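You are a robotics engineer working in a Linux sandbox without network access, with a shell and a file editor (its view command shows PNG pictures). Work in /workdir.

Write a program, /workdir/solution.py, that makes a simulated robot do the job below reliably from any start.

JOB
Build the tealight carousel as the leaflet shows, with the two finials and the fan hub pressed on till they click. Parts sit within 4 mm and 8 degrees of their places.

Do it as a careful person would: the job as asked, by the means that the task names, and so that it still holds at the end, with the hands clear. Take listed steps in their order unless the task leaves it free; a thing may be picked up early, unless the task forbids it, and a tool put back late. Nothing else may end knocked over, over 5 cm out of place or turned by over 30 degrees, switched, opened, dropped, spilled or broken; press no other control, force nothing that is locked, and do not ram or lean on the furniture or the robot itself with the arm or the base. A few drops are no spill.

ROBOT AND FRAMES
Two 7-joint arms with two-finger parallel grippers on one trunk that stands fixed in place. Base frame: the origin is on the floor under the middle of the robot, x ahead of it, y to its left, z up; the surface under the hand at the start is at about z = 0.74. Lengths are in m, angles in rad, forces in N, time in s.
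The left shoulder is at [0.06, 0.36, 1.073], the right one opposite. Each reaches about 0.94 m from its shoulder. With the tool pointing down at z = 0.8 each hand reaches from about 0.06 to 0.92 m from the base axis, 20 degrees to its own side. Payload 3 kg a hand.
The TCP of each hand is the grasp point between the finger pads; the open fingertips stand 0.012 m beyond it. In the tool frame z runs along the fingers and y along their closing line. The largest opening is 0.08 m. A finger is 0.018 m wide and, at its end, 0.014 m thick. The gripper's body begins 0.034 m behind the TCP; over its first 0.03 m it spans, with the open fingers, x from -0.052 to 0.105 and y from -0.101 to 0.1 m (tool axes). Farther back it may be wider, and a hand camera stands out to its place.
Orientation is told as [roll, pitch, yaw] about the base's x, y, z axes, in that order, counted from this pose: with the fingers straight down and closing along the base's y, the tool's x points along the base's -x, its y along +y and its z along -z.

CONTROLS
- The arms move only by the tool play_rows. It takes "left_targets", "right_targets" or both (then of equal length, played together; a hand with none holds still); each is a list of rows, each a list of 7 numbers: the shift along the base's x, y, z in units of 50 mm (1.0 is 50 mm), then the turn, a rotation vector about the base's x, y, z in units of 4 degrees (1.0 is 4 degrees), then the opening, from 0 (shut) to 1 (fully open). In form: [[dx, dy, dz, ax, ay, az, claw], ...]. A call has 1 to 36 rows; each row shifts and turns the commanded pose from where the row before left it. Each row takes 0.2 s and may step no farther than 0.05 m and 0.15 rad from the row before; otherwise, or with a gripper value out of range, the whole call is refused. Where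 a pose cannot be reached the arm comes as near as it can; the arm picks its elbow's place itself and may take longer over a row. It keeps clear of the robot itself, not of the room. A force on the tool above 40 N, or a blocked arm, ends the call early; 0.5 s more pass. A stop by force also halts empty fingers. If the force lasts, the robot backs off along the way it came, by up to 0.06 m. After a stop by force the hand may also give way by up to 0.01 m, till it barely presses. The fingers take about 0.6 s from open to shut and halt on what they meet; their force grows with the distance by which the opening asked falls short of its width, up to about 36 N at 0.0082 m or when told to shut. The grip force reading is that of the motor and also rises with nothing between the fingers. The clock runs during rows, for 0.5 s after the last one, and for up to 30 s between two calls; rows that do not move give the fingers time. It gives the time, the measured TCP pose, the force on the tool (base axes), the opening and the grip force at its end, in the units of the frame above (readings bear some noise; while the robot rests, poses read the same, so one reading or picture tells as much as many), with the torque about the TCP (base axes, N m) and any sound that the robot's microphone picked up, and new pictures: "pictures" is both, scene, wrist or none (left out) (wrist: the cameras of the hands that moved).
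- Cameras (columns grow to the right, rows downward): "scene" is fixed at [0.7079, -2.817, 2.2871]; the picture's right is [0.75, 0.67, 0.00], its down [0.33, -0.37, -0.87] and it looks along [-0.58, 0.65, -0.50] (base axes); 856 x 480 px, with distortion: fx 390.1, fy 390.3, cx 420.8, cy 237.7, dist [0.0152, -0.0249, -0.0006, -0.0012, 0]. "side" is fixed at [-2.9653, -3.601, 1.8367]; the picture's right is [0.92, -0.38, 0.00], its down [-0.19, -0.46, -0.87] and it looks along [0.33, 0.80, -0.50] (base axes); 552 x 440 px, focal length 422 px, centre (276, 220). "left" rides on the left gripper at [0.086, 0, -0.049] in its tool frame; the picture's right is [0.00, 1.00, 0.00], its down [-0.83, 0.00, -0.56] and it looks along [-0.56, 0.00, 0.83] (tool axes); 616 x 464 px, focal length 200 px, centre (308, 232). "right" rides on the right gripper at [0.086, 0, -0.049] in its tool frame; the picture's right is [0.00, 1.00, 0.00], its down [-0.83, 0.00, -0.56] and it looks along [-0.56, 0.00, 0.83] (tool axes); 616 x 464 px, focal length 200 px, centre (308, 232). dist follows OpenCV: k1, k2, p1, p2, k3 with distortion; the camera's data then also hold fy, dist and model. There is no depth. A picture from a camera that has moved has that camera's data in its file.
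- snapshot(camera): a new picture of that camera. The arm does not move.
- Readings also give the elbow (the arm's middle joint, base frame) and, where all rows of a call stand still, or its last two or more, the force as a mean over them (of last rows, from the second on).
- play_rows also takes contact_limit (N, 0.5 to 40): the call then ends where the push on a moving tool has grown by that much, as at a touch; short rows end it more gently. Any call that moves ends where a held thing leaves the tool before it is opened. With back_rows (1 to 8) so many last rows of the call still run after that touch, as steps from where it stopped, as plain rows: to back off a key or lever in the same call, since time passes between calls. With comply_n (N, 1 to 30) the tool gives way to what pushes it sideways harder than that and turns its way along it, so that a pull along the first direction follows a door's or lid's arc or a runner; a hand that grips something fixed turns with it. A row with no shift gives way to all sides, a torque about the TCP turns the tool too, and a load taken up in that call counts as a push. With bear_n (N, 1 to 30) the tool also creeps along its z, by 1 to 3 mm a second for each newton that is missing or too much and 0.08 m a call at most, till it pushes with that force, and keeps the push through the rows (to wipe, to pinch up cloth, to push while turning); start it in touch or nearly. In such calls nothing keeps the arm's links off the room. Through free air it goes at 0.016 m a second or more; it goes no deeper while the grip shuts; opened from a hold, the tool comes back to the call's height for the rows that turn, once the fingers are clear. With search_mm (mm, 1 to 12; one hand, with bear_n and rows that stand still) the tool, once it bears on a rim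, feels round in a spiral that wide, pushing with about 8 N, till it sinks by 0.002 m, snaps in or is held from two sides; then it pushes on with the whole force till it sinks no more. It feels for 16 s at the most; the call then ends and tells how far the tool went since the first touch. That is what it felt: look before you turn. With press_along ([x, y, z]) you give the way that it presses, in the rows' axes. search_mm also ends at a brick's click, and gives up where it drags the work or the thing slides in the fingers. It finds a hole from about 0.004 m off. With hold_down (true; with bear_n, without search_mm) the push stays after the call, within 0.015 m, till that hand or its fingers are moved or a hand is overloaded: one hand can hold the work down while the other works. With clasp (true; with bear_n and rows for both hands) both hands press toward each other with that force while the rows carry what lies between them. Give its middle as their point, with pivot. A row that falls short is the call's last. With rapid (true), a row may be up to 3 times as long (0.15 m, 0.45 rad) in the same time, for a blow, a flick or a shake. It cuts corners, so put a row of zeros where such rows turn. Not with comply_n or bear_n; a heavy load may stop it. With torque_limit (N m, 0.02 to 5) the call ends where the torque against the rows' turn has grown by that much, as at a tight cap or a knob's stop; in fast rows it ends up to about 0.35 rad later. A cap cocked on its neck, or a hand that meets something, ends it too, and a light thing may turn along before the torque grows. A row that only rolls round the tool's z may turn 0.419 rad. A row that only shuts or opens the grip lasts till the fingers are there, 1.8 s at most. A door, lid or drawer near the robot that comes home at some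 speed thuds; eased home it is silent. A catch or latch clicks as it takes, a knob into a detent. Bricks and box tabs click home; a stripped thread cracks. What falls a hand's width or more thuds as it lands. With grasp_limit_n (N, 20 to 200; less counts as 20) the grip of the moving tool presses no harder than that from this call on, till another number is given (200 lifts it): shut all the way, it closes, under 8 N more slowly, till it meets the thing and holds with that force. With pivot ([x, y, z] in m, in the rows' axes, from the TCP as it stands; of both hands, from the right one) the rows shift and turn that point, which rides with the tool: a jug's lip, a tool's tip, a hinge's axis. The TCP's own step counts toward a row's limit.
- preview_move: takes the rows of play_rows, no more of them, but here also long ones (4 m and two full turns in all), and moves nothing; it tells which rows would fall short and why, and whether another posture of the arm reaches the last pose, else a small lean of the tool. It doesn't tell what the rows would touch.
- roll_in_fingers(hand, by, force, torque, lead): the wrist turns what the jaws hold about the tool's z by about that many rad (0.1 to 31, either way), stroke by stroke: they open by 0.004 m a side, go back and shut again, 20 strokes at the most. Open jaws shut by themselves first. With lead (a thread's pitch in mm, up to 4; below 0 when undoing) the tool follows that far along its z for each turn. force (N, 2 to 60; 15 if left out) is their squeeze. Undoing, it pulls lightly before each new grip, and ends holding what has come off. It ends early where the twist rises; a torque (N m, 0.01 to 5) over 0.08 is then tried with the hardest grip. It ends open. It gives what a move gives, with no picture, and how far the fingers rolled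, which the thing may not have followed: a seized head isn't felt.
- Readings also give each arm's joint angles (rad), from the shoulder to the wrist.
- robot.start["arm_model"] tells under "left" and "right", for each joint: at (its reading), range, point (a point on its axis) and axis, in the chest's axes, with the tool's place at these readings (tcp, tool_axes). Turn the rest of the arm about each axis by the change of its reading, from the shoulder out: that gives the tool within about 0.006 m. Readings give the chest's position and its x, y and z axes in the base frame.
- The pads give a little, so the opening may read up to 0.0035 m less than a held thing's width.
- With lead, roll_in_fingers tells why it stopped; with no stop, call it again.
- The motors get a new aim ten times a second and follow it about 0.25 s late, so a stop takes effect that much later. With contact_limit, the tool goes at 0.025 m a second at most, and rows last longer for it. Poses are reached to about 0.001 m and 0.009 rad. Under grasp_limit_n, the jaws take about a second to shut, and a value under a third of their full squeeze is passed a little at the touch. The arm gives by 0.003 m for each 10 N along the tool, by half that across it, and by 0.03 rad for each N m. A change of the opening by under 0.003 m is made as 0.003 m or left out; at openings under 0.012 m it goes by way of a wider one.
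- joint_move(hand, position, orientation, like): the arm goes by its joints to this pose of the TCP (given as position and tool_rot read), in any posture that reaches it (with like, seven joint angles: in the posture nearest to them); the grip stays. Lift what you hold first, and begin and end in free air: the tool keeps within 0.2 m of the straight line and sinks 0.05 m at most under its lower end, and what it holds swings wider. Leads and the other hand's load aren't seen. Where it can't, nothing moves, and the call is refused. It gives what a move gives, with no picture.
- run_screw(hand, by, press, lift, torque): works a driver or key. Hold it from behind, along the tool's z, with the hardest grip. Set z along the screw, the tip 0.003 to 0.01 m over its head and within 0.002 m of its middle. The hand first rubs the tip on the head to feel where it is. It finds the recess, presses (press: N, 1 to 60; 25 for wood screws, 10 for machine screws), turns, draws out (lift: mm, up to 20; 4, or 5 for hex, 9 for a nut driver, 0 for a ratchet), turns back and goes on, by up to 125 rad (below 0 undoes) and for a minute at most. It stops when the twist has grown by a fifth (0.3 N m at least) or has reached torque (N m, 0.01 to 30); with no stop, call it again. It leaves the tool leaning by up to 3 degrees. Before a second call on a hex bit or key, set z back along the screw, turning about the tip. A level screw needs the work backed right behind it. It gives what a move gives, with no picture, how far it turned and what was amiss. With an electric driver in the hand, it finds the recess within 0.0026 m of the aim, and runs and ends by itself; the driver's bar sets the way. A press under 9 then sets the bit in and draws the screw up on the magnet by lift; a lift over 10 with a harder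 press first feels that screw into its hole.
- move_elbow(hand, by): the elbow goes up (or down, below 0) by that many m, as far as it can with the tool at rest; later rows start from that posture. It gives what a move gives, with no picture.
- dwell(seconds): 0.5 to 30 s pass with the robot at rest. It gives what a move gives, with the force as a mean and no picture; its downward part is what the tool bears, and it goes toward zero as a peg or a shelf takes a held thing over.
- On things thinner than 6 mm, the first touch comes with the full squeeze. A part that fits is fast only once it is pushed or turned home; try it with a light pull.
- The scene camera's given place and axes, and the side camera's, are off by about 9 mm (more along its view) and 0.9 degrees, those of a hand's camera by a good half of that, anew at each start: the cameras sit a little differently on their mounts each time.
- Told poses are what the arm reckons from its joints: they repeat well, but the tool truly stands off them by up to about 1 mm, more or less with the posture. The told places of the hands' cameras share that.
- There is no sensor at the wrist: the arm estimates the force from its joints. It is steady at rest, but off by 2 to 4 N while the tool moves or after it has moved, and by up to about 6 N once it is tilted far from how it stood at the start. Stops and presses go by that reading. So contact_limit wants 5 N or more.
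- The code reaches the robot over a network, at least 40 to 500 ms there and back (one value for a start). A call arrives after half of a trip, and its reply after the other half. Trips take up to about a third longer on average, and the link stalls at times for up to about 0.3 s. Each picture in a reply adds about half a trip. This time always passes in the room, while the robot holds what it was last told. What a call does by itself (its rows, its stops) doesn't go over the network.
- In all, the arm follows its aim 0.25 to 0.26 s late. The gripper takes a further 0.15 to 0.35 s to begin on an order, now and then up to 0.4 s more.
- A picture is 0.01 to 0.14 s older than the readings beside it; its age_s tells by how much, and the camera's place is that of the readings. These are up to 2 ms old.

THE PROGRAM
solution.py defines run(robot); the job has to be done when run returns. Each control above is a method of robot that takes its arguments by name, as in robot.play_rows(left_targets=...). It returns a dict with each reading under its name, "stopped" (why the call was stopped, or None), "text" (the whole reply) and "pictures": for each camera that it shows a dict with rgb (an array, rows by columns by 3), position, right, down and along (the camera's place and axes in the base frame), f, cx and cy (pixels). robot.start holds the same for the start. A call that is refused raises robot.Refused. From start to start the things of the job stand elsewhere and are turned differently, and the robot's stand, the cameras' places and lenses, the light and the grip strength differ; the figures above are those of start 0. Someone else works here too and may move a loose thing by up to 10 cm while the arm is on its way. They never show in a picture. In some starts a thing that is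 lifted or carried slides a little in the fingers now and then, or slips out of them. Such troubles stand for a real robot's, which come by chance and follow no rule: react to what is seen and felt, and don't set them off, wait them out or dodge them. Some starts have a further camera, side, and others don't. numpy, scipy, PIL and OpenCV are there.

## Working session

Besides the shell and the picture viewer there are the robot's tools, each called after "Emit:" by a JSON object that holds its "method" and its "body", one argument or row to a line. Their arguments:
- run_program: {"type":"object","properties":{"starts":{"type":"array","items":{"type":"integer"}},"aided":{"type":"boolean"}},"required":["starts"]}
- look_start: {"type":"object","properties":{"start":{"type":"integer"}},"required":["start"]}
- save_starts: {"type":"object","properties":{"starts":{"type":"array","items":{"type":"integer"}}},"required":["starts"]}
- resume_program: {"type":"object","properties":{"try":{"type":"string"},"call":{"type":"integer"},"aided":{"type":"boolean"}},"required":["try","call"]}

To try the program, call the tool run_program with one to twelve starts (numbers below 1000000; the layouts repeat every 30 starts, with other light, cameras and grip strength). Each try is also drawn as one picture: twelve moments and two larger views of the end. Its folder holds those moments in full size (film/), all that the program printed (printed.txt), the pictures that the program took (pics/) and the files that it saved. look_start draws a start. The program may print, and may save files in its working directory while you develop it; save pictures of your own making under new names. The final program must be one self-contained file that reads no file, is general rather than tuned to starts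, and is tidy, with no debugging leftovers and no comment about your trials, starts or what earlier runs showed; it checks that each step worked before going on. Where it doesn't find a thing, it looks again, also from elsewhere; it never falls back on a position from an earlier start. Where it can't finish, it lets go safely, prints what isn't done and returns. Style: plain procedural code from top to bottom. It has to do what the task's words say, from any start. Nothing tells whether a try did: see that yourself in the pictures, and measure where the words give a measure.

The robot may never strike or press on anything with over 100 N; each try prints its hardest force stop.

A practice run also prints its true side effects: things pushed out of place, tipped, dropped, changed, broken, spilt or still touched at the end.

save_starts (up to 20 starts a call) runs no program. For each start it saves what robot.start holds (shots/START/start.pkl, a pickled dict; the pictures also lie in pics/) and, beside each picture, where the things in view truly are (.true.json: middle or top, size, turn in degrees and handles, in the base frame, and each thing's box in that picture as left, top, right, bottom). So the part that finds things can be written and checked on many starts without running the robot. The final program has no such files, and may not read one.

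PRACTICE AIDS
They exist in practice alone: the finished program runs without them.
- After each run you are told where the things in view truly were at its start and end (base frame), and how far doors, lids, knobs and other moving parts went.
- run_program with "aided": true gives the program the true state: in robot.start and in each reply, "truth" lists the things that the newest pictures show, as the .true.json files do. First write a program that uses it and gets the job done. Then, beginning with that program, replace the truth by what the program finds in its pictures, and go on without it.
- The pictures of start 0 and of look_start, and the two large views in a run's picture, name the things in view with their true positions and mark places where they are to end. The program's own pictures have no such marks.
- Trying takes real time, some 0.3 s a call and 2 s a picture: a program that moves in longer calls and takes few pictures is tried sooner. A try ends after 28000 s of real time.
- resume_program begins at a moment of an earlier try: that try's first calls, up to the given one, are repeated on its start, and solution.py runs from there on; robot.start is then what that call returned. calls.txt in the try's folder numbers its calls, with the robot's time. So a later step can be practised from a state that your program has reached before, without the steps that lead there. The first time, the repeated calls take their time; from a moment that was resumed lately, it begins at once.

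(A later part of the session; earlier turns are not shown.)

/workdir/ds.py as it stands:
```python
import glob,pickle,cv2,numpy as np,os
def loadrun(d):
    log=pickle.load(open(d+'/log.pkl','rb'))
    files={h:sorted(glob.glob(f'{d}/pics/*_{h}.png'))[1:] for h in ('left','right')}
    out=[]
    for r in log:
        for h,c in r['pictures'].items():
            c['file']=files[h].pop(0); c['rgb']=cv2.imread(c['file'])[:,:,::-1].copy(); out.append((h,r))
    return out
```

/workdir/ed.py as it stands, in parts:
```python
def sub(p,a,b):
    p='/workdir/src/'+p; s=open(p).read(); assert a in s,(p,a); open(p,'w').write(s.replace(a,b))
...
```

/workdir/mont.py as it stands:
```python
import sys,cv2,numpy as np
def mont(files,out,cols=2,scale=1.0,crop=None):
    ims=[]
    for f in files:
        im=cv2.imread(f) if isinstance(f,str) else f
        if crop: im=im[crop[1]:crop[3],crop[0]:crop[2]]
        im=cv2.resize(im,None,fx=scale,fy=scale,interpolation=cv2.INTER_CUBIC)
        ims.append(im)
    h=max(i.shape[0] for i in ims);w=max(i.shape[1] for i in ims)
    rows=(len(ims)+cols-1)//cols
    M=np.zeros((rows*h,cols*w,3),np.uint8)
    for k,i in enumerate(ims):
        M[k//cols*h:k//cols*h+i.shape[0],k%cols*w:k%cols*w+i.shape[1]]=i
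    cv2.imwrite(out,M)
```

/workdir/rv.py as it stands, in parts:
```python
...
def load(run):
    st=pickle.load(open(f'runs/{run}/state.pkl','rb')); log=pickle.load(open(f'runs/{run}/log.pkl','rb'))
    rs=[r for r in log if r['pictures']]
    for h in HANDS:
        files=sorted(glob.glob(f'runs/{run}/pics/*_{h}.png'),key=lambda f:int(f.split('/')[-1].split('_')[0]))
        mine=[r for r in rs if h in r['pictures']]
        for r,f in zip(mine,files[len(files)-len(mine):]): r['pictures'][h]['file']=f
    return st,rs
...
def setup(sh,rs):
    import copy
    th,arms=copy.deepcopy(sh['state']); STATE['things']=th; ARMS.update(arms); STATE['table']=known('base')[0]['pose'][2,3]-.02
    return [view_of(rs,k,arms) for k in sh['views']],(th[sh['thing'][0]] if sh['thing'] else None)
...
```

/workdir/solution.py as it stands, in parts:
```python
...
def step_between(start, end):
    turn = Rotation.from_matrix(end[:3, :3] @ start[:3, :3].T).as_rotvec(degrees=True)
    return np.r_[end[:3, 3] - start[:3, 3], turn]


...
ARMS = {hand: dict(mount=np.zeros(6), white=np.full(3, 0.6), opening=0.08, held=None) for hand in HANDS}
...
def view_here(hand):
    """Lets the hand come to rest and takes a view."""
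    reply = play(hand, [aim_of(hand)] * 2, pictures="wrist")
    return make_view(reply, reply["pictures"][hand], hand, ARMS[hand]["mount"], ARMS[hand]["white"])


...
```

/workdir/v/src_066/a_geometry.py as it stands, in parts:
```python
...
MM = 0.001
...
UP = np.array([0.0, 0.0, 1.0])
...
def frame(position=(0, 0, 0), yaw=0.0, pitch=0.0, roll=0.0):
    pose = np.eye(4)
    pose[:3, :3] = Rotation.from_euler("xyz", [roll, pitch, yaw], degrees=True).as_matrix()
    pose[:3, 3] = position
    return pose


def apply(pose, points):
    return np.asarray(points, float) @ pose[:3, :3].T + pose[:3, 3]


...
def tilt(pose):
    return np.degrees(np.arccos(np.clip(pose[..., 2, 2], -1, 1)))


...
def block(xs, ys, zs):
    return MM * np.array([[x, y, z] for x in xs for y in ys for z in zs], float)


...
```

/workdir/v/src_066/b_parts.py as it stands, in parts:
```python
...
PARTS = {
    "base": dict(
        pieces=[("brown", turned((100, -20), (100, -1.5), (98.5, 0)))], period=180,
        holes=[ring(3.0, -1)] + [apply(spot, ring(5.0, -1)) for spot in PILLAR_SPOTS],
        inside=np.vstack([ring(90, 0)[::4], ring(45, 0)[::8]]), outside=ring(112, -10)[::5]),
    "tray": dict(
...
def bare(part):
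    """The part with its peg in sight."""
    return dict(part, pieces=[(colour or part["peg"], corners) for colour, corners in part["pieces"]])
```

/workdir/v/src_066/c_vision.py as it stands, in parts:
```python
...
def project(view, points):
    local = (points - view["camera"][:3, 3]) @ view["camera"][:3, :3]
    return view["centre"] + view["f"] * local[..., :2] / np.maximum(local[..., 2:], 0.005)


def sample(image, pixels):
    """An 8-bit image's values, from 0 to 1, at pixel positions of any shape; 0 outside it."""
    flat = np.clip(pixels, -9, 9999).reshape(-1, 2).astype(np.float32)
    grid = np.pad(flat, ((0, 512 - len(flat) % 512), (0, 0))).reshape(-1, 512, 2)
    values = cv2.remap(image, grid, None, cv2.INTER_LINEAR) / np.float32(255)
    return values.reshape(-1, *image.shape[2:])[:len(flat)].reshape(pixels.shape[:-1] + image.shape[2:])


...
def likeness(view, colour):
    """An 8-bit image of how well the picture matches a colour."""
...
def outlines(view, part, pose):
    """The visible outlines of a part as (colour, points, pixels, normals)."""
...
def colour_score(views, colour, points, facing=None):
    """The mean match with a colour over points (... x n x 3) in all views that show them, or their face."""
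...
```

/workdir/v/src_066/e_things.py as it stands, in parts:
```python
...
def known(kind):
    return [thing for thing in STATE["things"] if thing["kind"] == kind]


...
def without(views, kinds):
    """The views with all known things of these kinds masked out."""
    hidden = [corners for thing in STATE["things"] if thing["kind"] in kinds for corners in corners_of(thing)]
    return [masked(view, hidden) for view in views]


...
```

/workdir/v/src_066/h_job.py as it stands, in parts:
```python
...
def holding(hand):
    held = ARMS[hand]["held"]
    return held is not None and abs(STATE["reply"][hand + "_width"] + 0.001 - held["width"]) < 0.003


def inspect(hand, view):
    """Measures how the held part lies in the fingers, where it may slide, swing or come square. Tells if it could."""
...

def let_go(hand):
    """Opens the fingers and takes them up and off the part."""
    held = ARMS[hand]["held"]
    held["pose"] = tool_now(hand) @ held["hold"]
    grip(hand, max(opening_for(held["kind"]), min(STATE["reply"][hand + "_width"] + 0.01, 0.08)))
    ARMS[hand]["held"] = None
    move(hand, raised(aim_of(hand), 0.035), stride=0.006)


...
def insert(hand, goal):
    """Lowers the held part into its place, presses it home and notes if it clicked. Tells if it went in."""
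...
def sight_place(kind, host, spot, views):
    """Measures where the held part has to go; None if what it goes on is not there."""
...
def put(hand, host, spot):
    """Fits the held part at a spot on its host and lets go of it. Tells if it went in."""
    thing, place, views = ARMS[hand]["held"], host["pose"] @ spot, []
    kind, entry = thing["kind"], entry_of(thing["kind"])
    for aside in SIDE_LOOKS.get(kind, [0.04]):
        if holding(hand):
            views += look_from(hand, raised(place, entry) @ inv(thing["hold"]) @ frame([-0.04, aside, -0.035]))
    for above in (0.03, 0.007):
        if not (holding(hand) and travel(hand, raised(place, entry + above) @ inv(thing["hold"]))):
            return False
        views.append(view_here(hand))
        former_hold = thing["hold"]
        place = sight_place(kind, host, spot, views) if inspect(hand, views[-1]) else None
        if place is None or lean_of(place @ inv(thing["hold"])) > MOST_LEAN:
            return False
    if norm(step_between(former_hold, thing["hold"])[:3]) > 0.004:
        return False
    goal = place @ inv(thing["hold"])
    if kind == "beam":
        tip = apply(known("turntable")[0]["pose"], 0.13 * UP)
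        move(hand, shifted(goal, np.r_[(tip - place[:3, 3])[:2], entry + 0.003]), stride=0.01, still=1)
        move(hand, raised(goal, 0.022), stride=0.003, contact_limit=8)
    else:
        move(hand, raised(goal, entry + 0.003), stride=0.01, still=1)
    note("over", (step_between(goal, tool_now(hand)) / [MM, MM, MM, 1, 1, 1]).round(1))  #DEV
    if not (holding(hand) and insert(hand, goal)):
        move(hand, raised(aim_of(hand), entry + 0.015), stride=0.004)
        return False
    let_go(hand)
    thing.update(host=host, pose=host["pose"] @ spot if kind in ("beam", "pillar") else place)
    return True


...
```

```bash
cd /workdir && f() { awk -v a=$2 -v b=$3 '/^CHECKPOINT/{on=($2>=a && $2<=b)} on' runs/$1/notes.txt | grep -v "^  #\|^   s\|^  cand\|inf$\|^searched\|^over\|^  preview\|^support" | sed 's/, / /g; s/\(\.[0-9][0-9]\)[0-9]*/\1/g' | cut -c1-125; }; echo 240; f 066_start240 375 660 | head -64; echo 238; f 066_start238 415 437 | head -8; echo 241; f 066_start241 575 621 | head -20
```

```text
240
CHECKPOINT 378 beam real 489
choose beam roll 0 1.41 left [0.64 0.20 0.78 1.38 -0.08 2.67] [0.63 -0.04 0.86 -84.09 0.0 0.0] tilt 0
locate beam 2 0.87 [0.4 -0.0 0.3 -3.0 -0.1 -0.1] [0.64 0.20 0.76] tilt 0.4
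SAY setback beam at call 397 
CHECKPOINT 460 beam real 625
locate beam 2 0.38 [-0.6 1.5 4.7 -1.8 6.0 -6.9] [0.64 0.20 0.79] tilt 128.3
SAY slide beam at call 469 [-0.05 0.0 0.0]
locate rack 4 0.73 [0.0 0.3 -2.1 0.0 0.0 0.2] [0.64 0.24 0.75] tilt 0.0
locate rack 4 0.72 [-0.4 0.1 -2.3 0.0 0.0 0.3] [0.64 0.24 0.75] tilt 0.0
CHECKPOINT 510 beam real 800
locate beam 2 0.77 [-10.1 0.2 2.0 -8.5 -3.9 2.0] [0.61 0.20 0.77] tilt 82.6
SAY slide beam at call 519 [-0.05 0.0 0.0]
locate rack 4 0.71 [-0.0 0.6 -2.0 0.0 0.0 0.2] [0.64 0.24 0.75] tilt 0.0
CHECKPOINT 534 beam real 927
locate beam 2 0.86 [-0.3 -0.4 -0.4 1.0 0.4 0.0] [0.56 0.19 0.77] tilt 90.1
SAY slide beam at call 543 [-0.02 0.01 0.0]
CHECKPOINT 558 beam real 1047
locate beam 2 0.7 [-0.4 -1.1 -0.8 -3.7 -0.2 -0.3] [0.54 0.20 0.77] tilt 94.8
SAY slide beam at call 567 [-0.0 -0.02 0.0]
CHECKPOINT 582 beam real 1153
choose beam roll 0 1.46 left [0.54 0.19 0.77 11.42 -4.65 1.31] [0.63 -0.04 0.86 -84.09 0.0 0.0] tilt 0
locate beam 2 0.9 [0.0 -0.3 -0.3 -1.7 -0.1 -0.2] [0.54 0.19 0.76] tilt 4.4
inspect beam 0.88 [0.2 -0.3 -0.1 0.2 -0.4 -0.1]
locate pillar 3 0.89 [-0.1 0.1 0.0 0.2 0.1 0.0] [0.63 -0.12 0.75] tilt 0.2
locate pillar 3 0.94 [-0.9 -0.9 0.0 -0.1 -0.1 -0.0] [0.62 0.03 0.75] tilt 0.1
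locate turntable 3 0.91 [0.5 -0.5 -0.4 2.8 1.6 -0.0] [0.63 -0.04 0.76] tilt 1.1
pins [0.63 -0.12 0.87] [0.62 0.03 0.87] tip [0.63 -0.04 0.89] 0.15
inspect beam 0.87 [0.0 0.0 0.1 -0.0 0.1 0.0]
locate pillar 4 0.89 [0.0 0.0 0.0 0.0 -0.0 -0.0] [0.63 -0.12 0.75] tilt 0.2
locate pillar 4 0.94 [-0.0 -0.0 0.0 -0.0 0.0 -0.0] [0.62 0.03 0.75] tilt 0.1
locate turntable 4 0.92 [-0.1 0.0 -0.1 -0.0 0.0 0.0] [0.63 -0.04 0.76] tilt 1.1
pins [0.63 -0.12 0.87] [0.62 0.03 0.87] tip [0.63 -0.04 0.89] 0.15
inserted beam [1.57 -1.01 0.49]
CHECKPOINT 614 finial real 1177
choose finial roll 0 1.12 right [0.53 -0.29 0.77 60.0 0.0 0.0] [0.64 -0.12 0.88 65.90 0.0 0.0] tilt 0
locate finial 2 0.87 [0.7 -0.3 -0.6 0.0 0.0 0.0] [0.53 -0.29 0.75] tilt 0.0
inspect finial 0.8 [-0.9 -0.4 -1.0 -0.2 -3.2 0.0]
pin 0.76 [0.45 0.06 0.0]
inspect finial 0.78 [1.1 -0.1 0.3 -0.1 4.3 -0.0]
pin 0.75 [-0.14 -0.37 0.0]
inserted finial [0.52 -0.14 2.34]
CHECKPOINT 644 finial real 1202
choose finial roll 0 1.33 right [0.53 -0.23 0.77 60.0 0.0 0.0] [0.62 0.03 0.88 80.90 0.0 0.0] tilt 0
locate finial 2 0.0 [0.0 0.0 0.0 0.0 0.0 0.0] [0.53 -0.23 0.75] tilt 0.0
SAY setback finial at call 652 
238
CHECKPOINT 428 finial real 671
choose finial roll 0 1.08 left [0.38 -0.09 0.77 -105.0 0.0 0.0] [0.53 0.06 0.88 -81.30 0.0 0.0] tilt 0
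locate finial 2 0.48 [-0.7 1.6 -0.5 0.0 0.0 -0.0] [0.38 -0.09 0.75] tilt 0.0
SAY setback finial at call 436 
241
CHECKPOINT 578 vane real 700
choose vane roll 0 2.68 left [0.81 0.48 0.76 -12.39 0.02 20.24] [0.66 0.13 0.92 24.68 0.05 -1.13] tilt 1
locate vane 2 0.95 [-0.1 0.5 0.1 2.5 -1.2 0.0] [0.82 0.48 0.75] tilt 22.9
inspect vane 0.92 [0.3 0.4 0.1 1.1 1.1 -0.1]
locate hub 3 0.93 [-0.2 0.4 0.0 0.4 -0.7 -0.1] [0.69 0.15 0.88] tilt 1.3
inspect vane 0.95 [-0.0 -0.0 -0.1 0.3 0.0 0.0]
locate hub 4 0.91 [0.0 -0.0 -0.0 -0.1 -0.0 0.0] [0.69 0.15 0.88] tilt 1.4
inserted vane [1.12 -1.28 0.56]
locate vane 1 0.18 [0.9 3.3 0.1 1.5 3.2 1.2] [0.67 0.14 0.90] tilt 2.1
locate vane 4 0.04 [4.8 0.7 0.0 1.9 2.9 1.3] [0.68 0.14 0.90] tilt 2.1
SAY setback vane at call 620 
```

```bash
cd /workdir && python3 rv.py 066_start241 590-612 380 3; awk '/^CHECKPOINT/{on=($2==578)} on' runs/066_start241/notes.txt | grep "^  #" | sed -n 4,22p | cut -c1-170; awk '/^CHECKPOINT/{on=($2>578 && $2<660)} on' runs/066_start241/notes.txt | grep "^choose.*[lr][ei][fg]\|^locate vane\|inserted" | head -4 | cut -c1-170
```

```text
  #586 p l 2  t=960.4 [0.8107, 0.482, 0.8087] [20.2, 0.2, -12.4] F [0.6, 0.7, -1.0] w 0.0222 0.0    PIC132
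  #588 p l 5  t=962.5 [0.8112, 0.4818, 0.798] [22.8, -0.8, -12.3] F [0.6, -0.9, -0.8] w 0.0222 0.2    
  #589 p l 6 {'contact_limit': 7} t=964.3 [0.8108, 0.4818, 0.7686] [22.8, -0.8, -12.3] F [-0.4, -0.8, 0.9] w 0.0222 0.1    
  #590 p l 2  t=965.7 [0.8108, 0.4818, 0.7688] [22.8, -0.7, -12.3] F [-0.2, -0.5, 1.4] w 0.009 40.7    
  #591 p l 5  t=967.3 [0.8106, 0.4815, 0.7862] [22.8, -0.8, -12.3] F [0.8, -0.3, -2.7] w 0.009 41.5    
  #593 p l 22  t=972.6 [0.6684, 0.2254, 0.9762] [-1.2, 0.2, 24.7] F [1.2, 0.0, 0.2] w 0.009 41.3    
  #594 p l 2  t=973.6 [0.6685, 0.2256, 0.9762] [-1.1, 0.2, 24.7] F [1.1, 0.0, 0.0] w 0.009 41.3    PIC133
  #596 p l 9  t=976.3 [0.7313, 0.0881, 0.9695] [-1.2, 0.2, 24.7] F [0.6, 0.6, 1.7] w 0.009 41.1    
  #597 p l 2  t=977.3 [0.7313, 0.0884, 0.9693] [-1.2, 0.2, 24.7] F [0.4, 0.5, 1.7] w 0.009 40.8    PIC134
  #599 p l 7  t=979.5 [0.6638, 0.14, 0.9636] [-1.2, 0.2, 24.7] F [-0.7, -0.4, 0.6] w 0.009 40.8    
  #600 p l 2  t=980.5 [0.6638, 0.1398, 0.9634] [-1.2, 0.2, 24.7] F [-0.7, -0.6, 0.3] w 0.009 40.9    PIC135
  #602 p l 6  t=982.8 [0.663, 0.1386, 0.9391] [-0.1, -2.1, 24.7] F [0.9, 1.3, 1.4] w 0.009 40.4    
  #603 p l 2  t=983.8 [0.6629, 0.1387, 0.9393] [-0.1, -2.1, 24.7] F [1.1, 1.2, 1.2] w 0.009 41.1    PIC136
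  #604 p l 2  t=985.0 [0.6629, 0.1389, 0.9356] [0.4, -2.3, 24.7] F [1.7, 0.6, 0.7] w 0.009 41.3    
  #605 p l 18 {'bear_n': 10, 'press_along': [0, 0, -1]} t=989.2 [0.6643, 0.1377, 0.9231] [0.3, -2.4, 24.7] F [-2.3, -0.1, 8.8] w 0.009 40.9    
  #606 p l 2  t=991.1 [0.6642, 0.1377, 0.923] [0.3, -2.4, 24.7] F [-0.4, 0.5, -0.3] w 0.0219 0.0  {'heard': 'thud'}  
  #607 p l 6  t=993.0 [0.6634, 0.1391, 0.9524] [0.4, -2.0, 24.7] F [-0.3, 0.0, -1.0] w 0.0219 0.1    
  #608 p l 2  t=994.0 [0.6634, 0.1391, 0.9526] [0.5, -1.9, 24.7] F [-0.4, 0.1, -1.1] w 0.0219 0.0    PIC137
  #610 p l 33  t=1001.7 [0.6544, 0.1158, 0.9558] [-0.1, -0.2, 157.6] F [-0.9, 1.0, 1.7] w 0.0801 0.0    
choose vane roll 0 2.06 left [0.544, 0.14, 0.766, -5.702, -3.425, -12.976] [0.692, 0.12, 0.924, -95.361, -0.579, 1.259] tilt 1
locate vane 2 0.93 [0.0, -0.4, -0.1, -4.4, -0.2, 0.0] [0.5304, 0.1371, 0.7503] tilt 17.8
inserted vane [0.3311, -1.3517, -1.2219]
```

View /workdir/v/r.png

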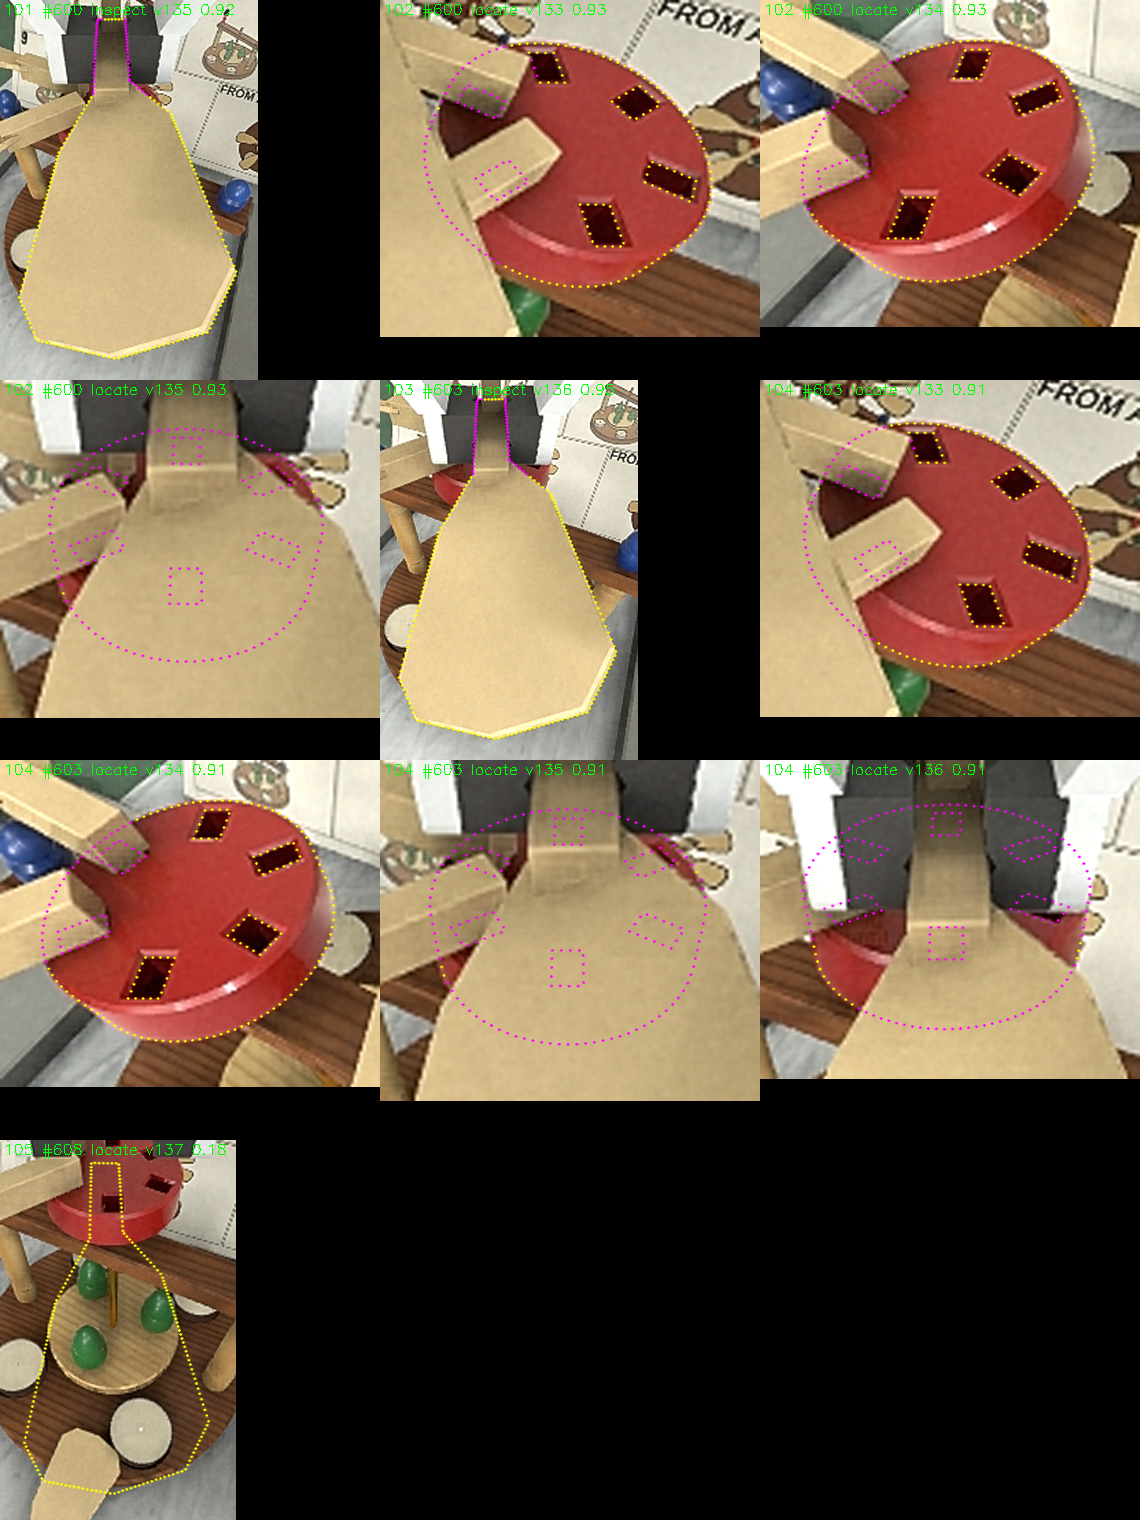

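```bash
cd /workdir && python3 - <<'E'
from ed import *
sub('h_job.py','''def let_go(hand):''','''def steady(hand, view):
    """Whether the held part is seen to lie in the fingers as it did when it was last measured."""
    held = ARMS[hand]["held"]
    before = held["hold"]
    return inspect(hand, view) and norm(step_between(before, held["hold"])[:3]) < 0.004


def let_go(hand):''')
sub('h_job.py','''    for above in (0.03, 0.007):''','''    for above, check in ((0.03, inspect), (0.007, steady)):''')
sub('h_job.py','''        former_hold = thing["hold"]
        place = sight_place(kind, host, spot, views) if inspect(hand, views[-1]) else None
''','''        place = sight_place(kind, host, spot, views) if check(hand, views[-1]) else None
''')
sub('h_job.py','''    if norm(step_between(former_hold, thing["hold"])[:3]) > 0.004:
        return False
''','')
sub('h_job.py','''    if not (holding(hand) and insert(hand, goal)):
''','''    if not (holding(hand) and insert(hand, goal) and (kind != "vane" or steady(hand, view_here(hand)))):
''')
E
./rc.py 066_start241:578 061_start220:932; ./build.py resume 066_start241:578 061_start220:932 x/only1.py && python3 -m py_compile solution.py
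```

```text
066_start241 578 -> 578 play_rows 0.0 ok
061_start220 932 -> 936 play_rows 0.0 ok
```

Emit:
{"method": "resume_program", "body": {
  "try": "066_start241",
  "call": 578
}}

```text
start 241: the program ran to its end; ended at 1242 s after 184 calls; force stops 0; side effects: none; picture: runs/067_start241/film.png
truly, at the start (base frame, m): carousel base middle [0.694, 0.152, 0.75], turned -89.0 degrees; carousel turntable middle [0.72, -0.165, 0.817], turned -90.0 degrees; green wooden tree middle [0.603, -0.1, 0.778], turned -90.0 degrees; green wooden tree middle [0.603, -0.153, 0.778], turned -90.0 degrees; green wooden tree middle [0.553, -0.267, 0.768], turned -49.0 degrees; turned pillar middle [0.75, -0.007, 0.808], turned -90.0 degrees; turned pillar middle [0.75, -0.063, 0.808], turned -90.0 degrees; cross beam middle [0.638, 0.383, 0.772], turned 0.0 degrees; fan vane middle [0.518, 0.479, 0.775], turned 90.0 degrees; fan vane middle [0.566, 0.479, 0.775], turned 90.0 degrees; fan vane middle [0.614, 0.479, 0.775], turned 90.0 degrees; fan vane middle [0.662, 0.479, 0.775], turned 90.0 degrees; fan vane middle [0.71, 0.479, 0.775], turned 90.0 degrees; fan vane middle [0.758, 0.479, 0.775], turned 90.0 degrees; cream tealight middle [0.495, 0.353, 0.766], turned -175.0 degrees; cream tealight middle [0.607, 0.275, 0.759], turned 0.0 degrees
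truly, at the end (base frame, m): carousel base middle [0.696, 0.154, 0.75], turned -92.0 degrees; carousel turntable middle [0.696, 0.155, 0.819], turned -96.0 degrees; green wooden tree middle [0.715, 0.18, 0.794], turned 101.0 degrees; green wooden tree middle [0.709, 0.127, 0.794], turned -7.0 degrees; green wooden tree middle [0.666, 0.158, 0.794], turned 38.0 degrees; turned pillar middle [0.699, 0.234, 0.81], turned -76.0 degrees; turned pillar middle [0.694, 0.074, 0.81], turned -76.0 degrees; cross beam middle [0.696, 0.154, 0.861], turned -92.0 degrees; fan vane middle [0.636, 0.126, 0.909], turned -155.0 degrees; fan vane middle [0.752, 0.117, 0.909], turned -35.0 degrees; fan vane middle [0.757, 0.184, 0.909], turned 25.0 degrees; fan vane middle [0.642, 0.193, 0.909], turned 145.0 degrees; fan vane middle [0.702, 0.221, 0.909], turned 85.0 degrees; fan vane middle [0.691, 0.088, 0.909], turned -95.0 degrees; cream tealight middle [0.755, 0.199, 0.761], turned -175.0 degrees; cream tealight middle [0.751, 0.106, 0.761], turned 98.0 degrees
The carousel is built.
```

```bash
cd /workdir; ls runs | tail -3; grep -n "steady" src/h_job.py; grep -v "^   s\|^  cand\|inf$\|^searched\|^  preview\|^support" runs/067_start241/notes.txt | grep -v "^  #.*PIC" | sed 's/, / /g; s/\(\.[0-9][0-9][0-9][0-9]\)[0-9]*/\1/g' | cut -c1-160 | sed -n 1,34p; grep "^inspect\|^inserted\|^felt\|^SAY" runs/067_start241/notes.txt | cut -c1-90
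```

```text
066_start243
066_start244
067_start241
32:def steady(hand, view):
140:    for above, check in ((0.03, inspect), (0.007, steady)):
155:    if not (holding(hand) and insert(hand, goal) and (kind != "vane" or steady(hand, view_here(hand)))):
CHECKPOINT 578 vane real 402
choose vane roll 0 2.68 left [0.811 0.482 0.769 -12.391 0.026 20.249] [0.663 0.139 0.923 24.683 0.051 -1.136] tilt 1
  #582 p l 22  t=955.5 [0.8728 0.4644 0.8924] [20.4 0.2 -12.0] F [1.0 0.1 -0.5] w 0.0222 0.0    
  #585 p l 10  t=959.4 [0.8109 0.482 0.8082] [20.1 0.1 -12.5] F [0.6 0.6 -0.3] w 0.0222 0.1    
locate vane 2 0.93 [-0.1 0.8 -0.2 2.5 -0.8 0.2] [0.8257 0.4846 0.7545] tilt 22.9
  #588 p l 5  t=962.4 [0.8109 0.4811 0.7983] [22.7 -0.1 -12.5] F [0.2 -1.1 0.0] w 0.0222 0.0    
  #589 p l 7 {'contact_limit': 7} t=964.4 [0.8106 0.4819 0.7677] [22.7 -0.1 -12.5] F [-0.5 -0.4 0.4] w 0.0222 0.1    
  #590 p l 2  t=965.8 [0.8107 0.4819 0.7681] [22.7 -0.1 -12.0] F [-0.5 -0.9 0.6] w 0.009 41.2    
  #591 p l 5  t=967.4 [0.8106 0.4819 0.7861] [22.7 -0.1 -12.0] F [0.9 -0.5 -3.0] w 0.009 40.9    
  #593 p l 22  t=972.7 [0.6686 0.2245 0.9763] [-1.1 -0.2 24.8] F [0.8 0.6 -0.7] w 0.009 41.2    
  #596 p l 9  t=976.5 [0.7309 0.0881 0.9689] [-1.1 -0.2 24.8] F [0.8 0.6 1.7] w 0.009 41.0    
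  #599 p l 7  t=979.8 [0.663 0.1399 0.9634] [-1.1 0.1 24.7] F [-0.6 -0.2 1.3] w 0.009 41.3    
inspect vane 0.95 [0.2 0.5 0.4 0.2 0.5 0.0]
locate hub 3 0.94 [-0.2 0.2 0.1 0.5 -0.6 -0.1] [0.6953 0.1535 0.8828] tilt 1.1
  #602 p l 6  t=983.0 [0.6633 0.1386 0.9398] [-1.0 -1.0 24.7] F [0.7 1.6 1.6] w 0.009 40.9    
inspect vane 0.96 [0.1 0.1 0.1 0.1 0.2 -0.0]
locate hub 4 0.92 [-0.0 0.0 0.0 0.0 -0.0 0.0] [0.6953 0.1536 0.8828] tilt 1.2
  #604 p l 2  t=985.2 [0.6634 0.1383 0.9355] [-0.5 -1.2 24.7] F [0.4 -0.2 1.3] w 0.009 40.8    
over [0.4 -0.4 12.8 0.1 0.2 0.0]
  #605 p l 18 {'bear_n': 10 'press_along': [0 0 -1]} t=989.5 [0.6635 0.1371 0.9231] [-0.7 -1.4 24.7] F [-1.7 -0.7 9.6] w 0.009 41.4    
inserted vane [0.5302 -1.6376 0.3545]
inspect vane 0.96 [-0.2 -0.2 -0.3 0.1 -0.2 0.0]
  #607 p l 2  t=992.4 [0.6635 0.137 0.9232] [-0.7 -1.5 24.7] F [0.1 0.1 0.6] w 0.0219 0.1  {'heard': 'thud'}  
  #608 p l 6  t=994.2 [0.6629 0.1385 0.9527] [-0.7 -1.5 24.7] F [0.1 -0.1 -1.8] w 0.0219 0.1    
locate vane 1 0.21 [-1.0 5.7 0.1 -1.0 2.6 3.3] [0.6747 0.1507 0.9081] tilt 2.2
  #611 p l 33  t=1002.9 [0.6545 0.1152 0.956] [0.2 0.4 157.7] F [0.0 0.3 -0.3] w 0.0801 0.1    
  #614 p l 16  t=1008.0 [0.6412 0.1466 0.9559] [0.3 -0.1 -112.4] F [0.7 -0.9 -0.2] w 0.0801 0.1    
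  #617 p l 16  t=1013.2 [0.61 0.1334 0.9655] [-0.2 -0.1 -22.7] F [1.1 -0.5 0.5] w 0.0801 0.1    
  #620 p l 16  t=1018.3 [0.6233 0.1022 0.9557] [0.2 0.2 67.8] F [0.7 0.5 0.8] w 0.0801 0.1    
locate vane 4 0.04 [0.3 2.0 0.5 -1.5 -0.4 3.1] [0.6769 0.1474 0.9086] tilt 2.5
SAY setback vane at call 621 
  #623 p l 36  t=1028.0 [0.6536 0.1162 0.9553] [0.3 0.2 157.7] F [-0.6 0.1 0.7] w 0.0801 0.1    
  #624 p l 2  t=1029.0 [0.6538 0.1158 0.9563] [0.2 0.1 157.7] F [0.0 -0.7 1.0] w 0.0801 0.1    
  #627 p l 16  t=1034.1 [0.6406 0.1466 0.9559] [0.0 -0.1 -112.2] F [0.6 0.1 -0.7] w 0.0801 0.0    
inspect vane 0.95 [0.2, 0.5, 0.4, 0.2, 0.5, 0.0]
inspect vane 0.96 [0.1, 0.1, 0.1, 0.1, 0.2, -0.0]
inserted vane [0.5302, -1.6376, 0.3545]
inspect vane 0.96 [-0.2, -0.2, -0.3, 0.1, -0.2, 0.0]
SAY setback vane at call 621 
inspect vane 0.89 [-0.1, 0.7, 0.7, 0.4, -0.2, 0.6]
inspect vane 0.84 [-0.1, 0.0, 0.4, -0.2, -0.3, -0.2]
inserted vane [0.8022, -0.8602, -0.6017]
inspect vane 0.71 [0.2, -0.3, -1.0, 0.0, 0.6, -0.1]
inspect vane 0.88 [-0.3, 0.3, 0.1, 0.7, 0.3, 0.1]
inspect vane 0.98 [-0.1, 0.1, -0.1, 0.1, -0.0, -0.0]
inserted vane [0.328, -1.2449, 0.9734]
inspect vane 0.96 [0.0, -0.2, 0.1, 0.0, 0.1, 0.0]
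inspect vane 0.95 [-0.6, 0.5, 0.1, 0.2, -3.1, 0.0]
inspect vane 0.95 [0.1, 0.1, -0.0, 0.1, 0.0, -0.0]
inserted vane [0.9835, -0.0558, 0.7548]
inspect vane 0.98 [-0.1, -0.1, -0.1, -0.1, -0.1, 0.1]
inspect vane 0.84 [-0.2, 0.6, 0.4, -0.5, -0.8, 0.0]
inspect vane 0.93 [0.3, 0.1, -0.5, 0.2, 0.4, 0.1]
inserted vane [1.3067, -0.5012, -0.2676]
inspect vane 0.78 [0.1, -0.2, -0.3, 0.2, 0.2, -0.2]
```

```bash
cd /workdir && cat > t55.py <<'E'
# close crops of a located part, with and without the outline: t55.py RUN:a-b ...
from rv import *
ims=[]
for spec in sys.argv[1:]:
    run,sel=spec.split(':'); a,b=map(int,sel.split('-')); st,rs=load(run)
    for sh in st['shots']:
        if a<=sh['call']<=b and sh['kind']=='vane' and sh['tag']=='locate':
            views,t=setup(sh,rs)
            for v in views[:2]:
                P=project(v,apply(sh['pose'],block((-12,40),(-12,12),(-14,26))))
                x0,y0=np.clip(P.min(0)-6,0,[600,450]).astype(int);x1,y1=np.clip(P.max(0)+6,[x0+8,y0+8],[616,464]).astype(int)
                im=np.clip(v['rgb'][y0:y1,x0:x1,::-1]*(170/255/v['white'].mean()),0,255).astype('u1'); s=290/max(im.shape[:2])
                im=cv2.resize(im,None,fx=s,fy=s,interpolation=cv2.INTER_CUBIC)
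                for o in outlines(v,bare(PARTS['vane']),sh['pose']):
                    for u in o[2]: cv2.circle(im,tuple((((u-[x0,y0]+.5)*s-.5)).round().astype(int).clip(-9,9999).tolist()),1,(255,0,255),-1)
                im=im[::-1,::-1].copy(); cv2.putText(im,'%s #%d tilt %.0f'%(run[-3:],sh['call'],tilt(sh['pose'])),(3,14),0,.5,(0,255,0),1); ims.append(im)
mont(ims[:16],'v/r.png',4)
E
grep -n "^locate vane\|^CHECK.*vane\|SAY" runs/061_start220/notes.txt | tail -14 | cut -c1-130; python3 t55.py 066_start241:580-590 066_start241:640-670 061_start220:933-950
```

```text
1224:locate vane 1 0.94 [-2.4, -1.1, 1.0, 1.9, -3.0, 0.1] [0.4103, 0.0948, 0.909] tilt 4.0
1226:CHECKPOINT 899 vane real 1370
1253:locate vane 2 0.96 [-0.1, -0.1, 1.0, 0.7, 0.5, -0.0] [0.3254, -0.0219, 0.7603] tilt 8.3
1260:SAY dropped vane row 2 at call 917 [0.325, -0.036, 0.885] 0.0
1264:SAY setback vane at call 920 
1276:CHECKPOINT 932 vane real 1404
1301:locate vane 2 0.95 [-0.1, -0.2, 0.5, 1.1, 0.3, 0.2] [0.3324, -0.0226, 0.7603] tilt 8.4
1334:locate vane 1 0.14 [-1.2, 2.0, 0.1, -1.4, -1.1, -1.8] [0.4471, 0.1034, 0.908] tilt 2.4
1348:locate vane 4 0.05 [5.2, 4.5, -0.3, 3.3, -4.6, -4.5] [0.4535, 0.1059, 0.9076] tilt 4.8
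1350:SAY setback vane at call 978 
1364:CHECKPOINT 991 vane real 1474
1437:CHECKPOINT 1004 vane real 1863
1525:CHECKPOINT 1017 vane real 2367
1611:CHECKPOINT 1030 vane real 2721
```

View /workdir/v/r.png

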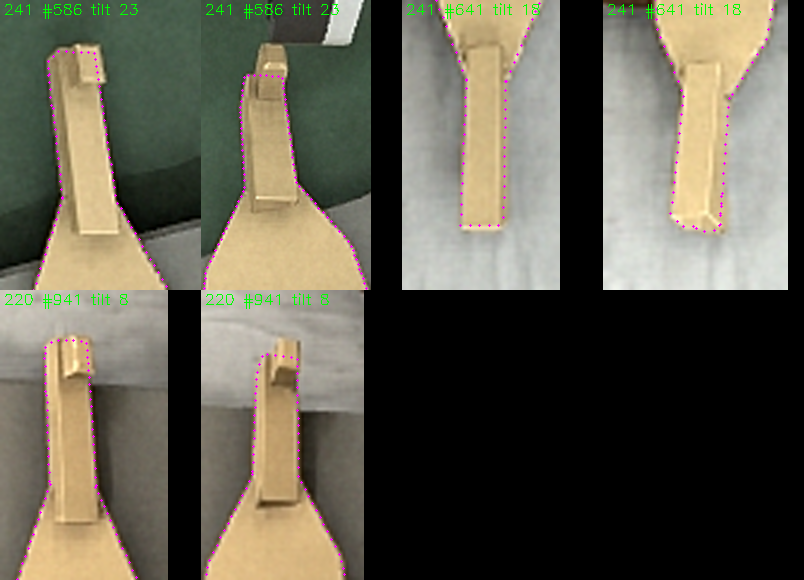

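```bash
cd /workdir
cat > t56.py <<'E'
# tab probe for both ways up, for every vane in recorded searches: t56.py RUN...
from rv import *
import dev,multiprocessing as mp
dev.note=lambda *a:None; dev.record=lambda *a:None
OVER=frame([0,0,11.7*MM],roll=180); TAB=block((-3,0,3),(-1.5,1.5),(-8.5,-6.5))
def one(run):
    st,rs=load(run); out=[]; seen=[]
    for sh in st['shots']:
        if sh['tag'] not in('search','survey') or not sh['views']: continue
        views,_=setup(sh,rs); c=np.mean([v['camera'][:3,3] for v in views],0)
        for t in known('vane'):
            p=t['pose']
            if any(norm(p-q)<1e-4 for q in seen): continue
            seen.append(p)
            if sh['tag']=='search' and norm((c-p[:3,3])[:2])>.25: continue
            vs=without(views,['leaflet'])
            a,b=(float(colour_score(vs,'pine',apply(q,TAB))) for q in (p,p@OVER))
            out.append((run,sh['call'],sh['tag'],bool(t['host']),float(tilt(p)),a,b,p))
    return out
if __name__=='__main__':
    with mp.Pool(2) as p: R=sum(p.map(one,sys.argv[1:]),[])
    pickle.dump(R,open('v/t56.pkl','wb'))
    for name,sel in (('rack',[r for r in R if r[2]=='survey']),('hub',[r for r in R if r[3]])):
        print(name,len(sel),'down',np.percentile([r[5] for r in sel],[0,5,50,100]),'up',np.percentile([r[6] for r in sel],[0,50,95,100]),'up-down max',np.sort([r[6]-r[5] for r in sel])[-5:])
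    F=sorted([r for r in R if r[2]=='search' and not r[3] and r[4]>5],key=lambda r:r[5]-r[6])
    print(len(F)); print(' | '.join('%s#%d t%.0f %.2f/%.2f'%(r[0][:3]+'_'+r[0][-3:],r[1],r[4],r[5],r[6]) for r in F))
E
time timeout 560 python3 t56.py $(cd runs; ls -d 057_* 061_* 066_start241 067_start241)
```

```text
rack 150 down [0.04 0.08 0.33 0.48] up [0.06 0.45 0.71 0.76] up-down max [0.36 0.36 0.38 0.39 0.41]
hub 22 down [0.   0.   0.34 0.85] up [0.   0.01 0.66 0.68] up-down max [0.17 0.28 0.29 0.35 0.35]
80
057_182#643 t148 0.36/0.94 | 061_218#764 t24 0.47/0.89 | 057_184#596 t24 0.58/0.88 | 061_220#932 t8 0.62/0.75 | 061_220#835 t8 0.68/0.76 | 061_218#828 t171 0.71/0.73 | 066_241#578 t20 0.71/0.73 | 057_181#635 t172 0.79/0.70 | 057_183#578 t171 0.88/0.78 | 057_187#529 t168 0.90/0.79 | 061_219#577 t172 0.90/0.78 | 061_217#710 t171 0.91/0.78 | 061_213#818 t170 0.91/0.78 | 061_214#954 t171 0.85/0.72 | 057_188#640 t169 0.88/0.75 | 057_189#564 t90 0.89/0.74 | 061_215#905 t170 0.85/0.70 | 061_214#923 t156 0.80/0.60 | 057_185#627 t154 0.84/0.54 | 057_190#557 t21 0.87/0.56 | 061_218#794 t153 0.86/0.54 | 057_184#625 t10 0.84/0.52 | 057_186#577 t13 0.86/0.54 | 061_213#853 t24 0.82/0.49 | 061_215#936 t9 0.85/0.51 | 061_217#860 t19 0.87/0.53 | 061_217#955 t21 0.82/0.48 | 057_184#654 t28 0.89/0.53 | 061_217#741 t8 0.77/0.41 | 061_215#1020 t26 0.84/0.47 | 067_241#634 t14 0.86/0.49 | 057_182#584 t154 0.87/0.49 | 057_183#636 t26 0.94/0.56 | 066_241#633 t13 0.85/0.47 | 061_213#1055 t24 0.83/0.43 | 057_185#685 t22 0.90/0.49 | 061_219#758 t22 0.91/0.49 | 061_214#985 t25 0.91/0.49 | 057_188#552 t159 0.87/0.45 | 061_218#644 t25 0.92/0.49 | 061_219#608 t9 0.81/0.38 | 061_214#838 t31 0.89/0.46 | 061_218#867 t23 0.80/0.37 | 061_213#969 t24 0.88/0.43 | 061_219#820 t30 0.88/0.43 | 057_189#622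 t23 0.87/0.41 | 057_183#607 t23 0.89/0.44 | 061_212#886 t31 0.90/0.43 | 057_182#613 t27 0.91/0.43 | 057_186#637 t26 0.91/0.42 | 057_189#593 t29 0.89/0.41 | 061_220#1004 t29 0.85/0.36 | 061_220#1030 t30 0.85/0.35 | 057_185#714 t126 0.76/0.27 | 057_188#581 t30 0.93/0.43 | 061_220#1043 t30 0.84/0.34 | 057_185#656 t31 0.93/0.43 | 057_188#523 t31 0.92/0.42 | 057_182#673 t30 0.90/0.39 | 061_210#646 t30 0.93/0.43 | 061_220#1017 t30 0.84/0.33 | 057_190#528 t29 0.94/0.43 | 057_189#522 t24 0.80/0.28 | 057_190#645 t137 0.86/0.33 | 061_220#991 t19 0.92/0.38 | 061_210#705 t22 0.91/0.37 | 061_214#718 t20 0.88/0.32 | 057_187#647 t22 0.89/0.28 | 061_212#1007 t31 0.89/0.27 | 057_181#736 t30 0.90/0.28 | 057_180#555 t46 0.88/0.22 | 061_220#799 t135 0.91/0.21 | 061_213#759 t52 0.94/0.22 | 057_180#613 t90 0.76/0.03 | 057_186#548 t58 0.90/0.08 | 057_190#586 t69 0.92/0.10 | 057_180#584 t55 0.94/0.12 | 061_215#815 t88 0.87/0.03 | 057_184#683 t61 0.89/0.03 | 061_218#613 t90 0.90/0.02
real	0m10.359s
user	0m18.542s
sys	0m1.405s
```

```bash
cd /workdir && python3 - <<'E'
s=open('t56.py').read()
s=s.replace("TAB=block((-3,0,3),(-1.5,1.5),(-8.5,-6.5))","TAB=block((-3,0,3),(-1.5,1.5),[-8.5])")
s=s.replace("a,b=(float(colour_score(vs,'pine',apply(q,TAB))) for q in (p,p@OVER))",
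"a,b=(1-max(float((sample(v['free'],px)*(1-sample(likeness(v,'pine'),px))).mean()) for v in vs for px in [project(v,apply(q,TAB))]) for q in (p,p@OVER))")
s=s.replace("for r in F))","for r in F[:34]))")
open('t56.py','w').write(s)
E
python3 t56.py $(cd runs; ls -d 057_* 061_* 066_start241 067_start241)
cat > t57.py <<'E'
from rv import *
R=pickle.load(open('v/t56.pkl','rb')); F=sorted([r for r in R if r[2]=='search' and not r[3] and r[4]>5],key=lambda r:r[5]-r[6])
ims=[]
for r in F[int(sys.argv[1]):int(sys.argv[2])]:
    st,rs=load(r[0]); sh=[s for s in st['shots'] if s['call']==r[1] and s['tag']=='search'][0]; views,_=setup(sh,rs)
    for v in (views*4)[:4]:
        c=project(v,apply(r[7],[.006,0,.006])); im=cv2.getRectSubPix(np.clip(v['rgb'][...,::-1]*(170/255/v['white'].mean()),0,255).astype('u1'),(48,48),tuple(map(float,c)))
        im=cv2.resize(im,None,fx=3,fy=3,interpolation=cv2.INTER_CUBIC)
        for z,col in ((-.0085,(255,0,255)),(.0202,(255,255,0))):
            cv2.circle(im,tuple(((project(v,apply(r[7],[0,0,z]))-c+24)*3).round().astype(int).tolist()),2,col,-1)
        im=im[::-1,::-1].copy(); cv2.putText(im,'%s#%d %.1f/%.1f'%(r[0][-3:],r[1],r[5],r[6]),(1,10),0,.38,(0,255,0),1); ims.append(im)
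mont(ims,'v/r.png',8)
E
python3 t57.py 0 12
```

```text
rack 150 down [0.02 0.02 0.02 0.04] up [0.01 0.04 0.24 0.41] up-down max [0.25 0.3  0.31 0.38 0.39]
hub 22 down [0.   0.   0.   0.99] up [0.01 0.94 1.   1.  ] up-down max [1. 1. 1. 1. 1.]
80
057_182#643 t148 0.03/0.94 | 061_218#764 t24 0.03/0.82 | 057_184#596 t24 0.05/0.83 | 061_220#932 t8 0.29/0.64 | 061_220#835 t8 0.45/0.56 | 066_241#578 t20 0.52/0.46 | 057_181#635 t172 0.69/0.50 | 057_189#564 t90 0.87/0.68 | 061_218#828 t171 0.61/0.40 | 057_183#578 t171 0.75/0.51 | 061_215#905 t170 0.80/0.56 | 057_187#529 t168 0.88/0.54 | 061_219#577 t172 0.84/0.47 | 061_217#741 t8 0.51/0.10 | 057_180#613 t90 0.48/0.02 | 057_188#640 t169 0.86/0.40 | 061_214#954 t171 0.80/0.33 | 061_217#710 t171 0.85/0.37 | 061_213#818 t170 0.87/0.37 | 061_214#923 t156 0.66/0.13 | 061_218#867 t23 0.61/0.03 | 061_213#1055 t24 0.62/0.02 | 057_189#522 t24 0.64/0.02 | 057_186#577 t13 0.73/0.11 | 061_213#853 t24 0.67/0.03 | 057_190#557 t21 0.75/0.10 | 057_185#714 t126 0.67/0.02 | 061_219#608 t9 0.72/0.06 | 061_217#860 t19 0.69/0.03 | 061_215#936 t9 0.80/0.14 | 061_217#955 t21 0.73/0.04 | 061_215#1020 t26 0.72/0.03 | 057_184#654 t28 0.75/0.05 | 061_220#1017 t30 0.72/0.02
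```

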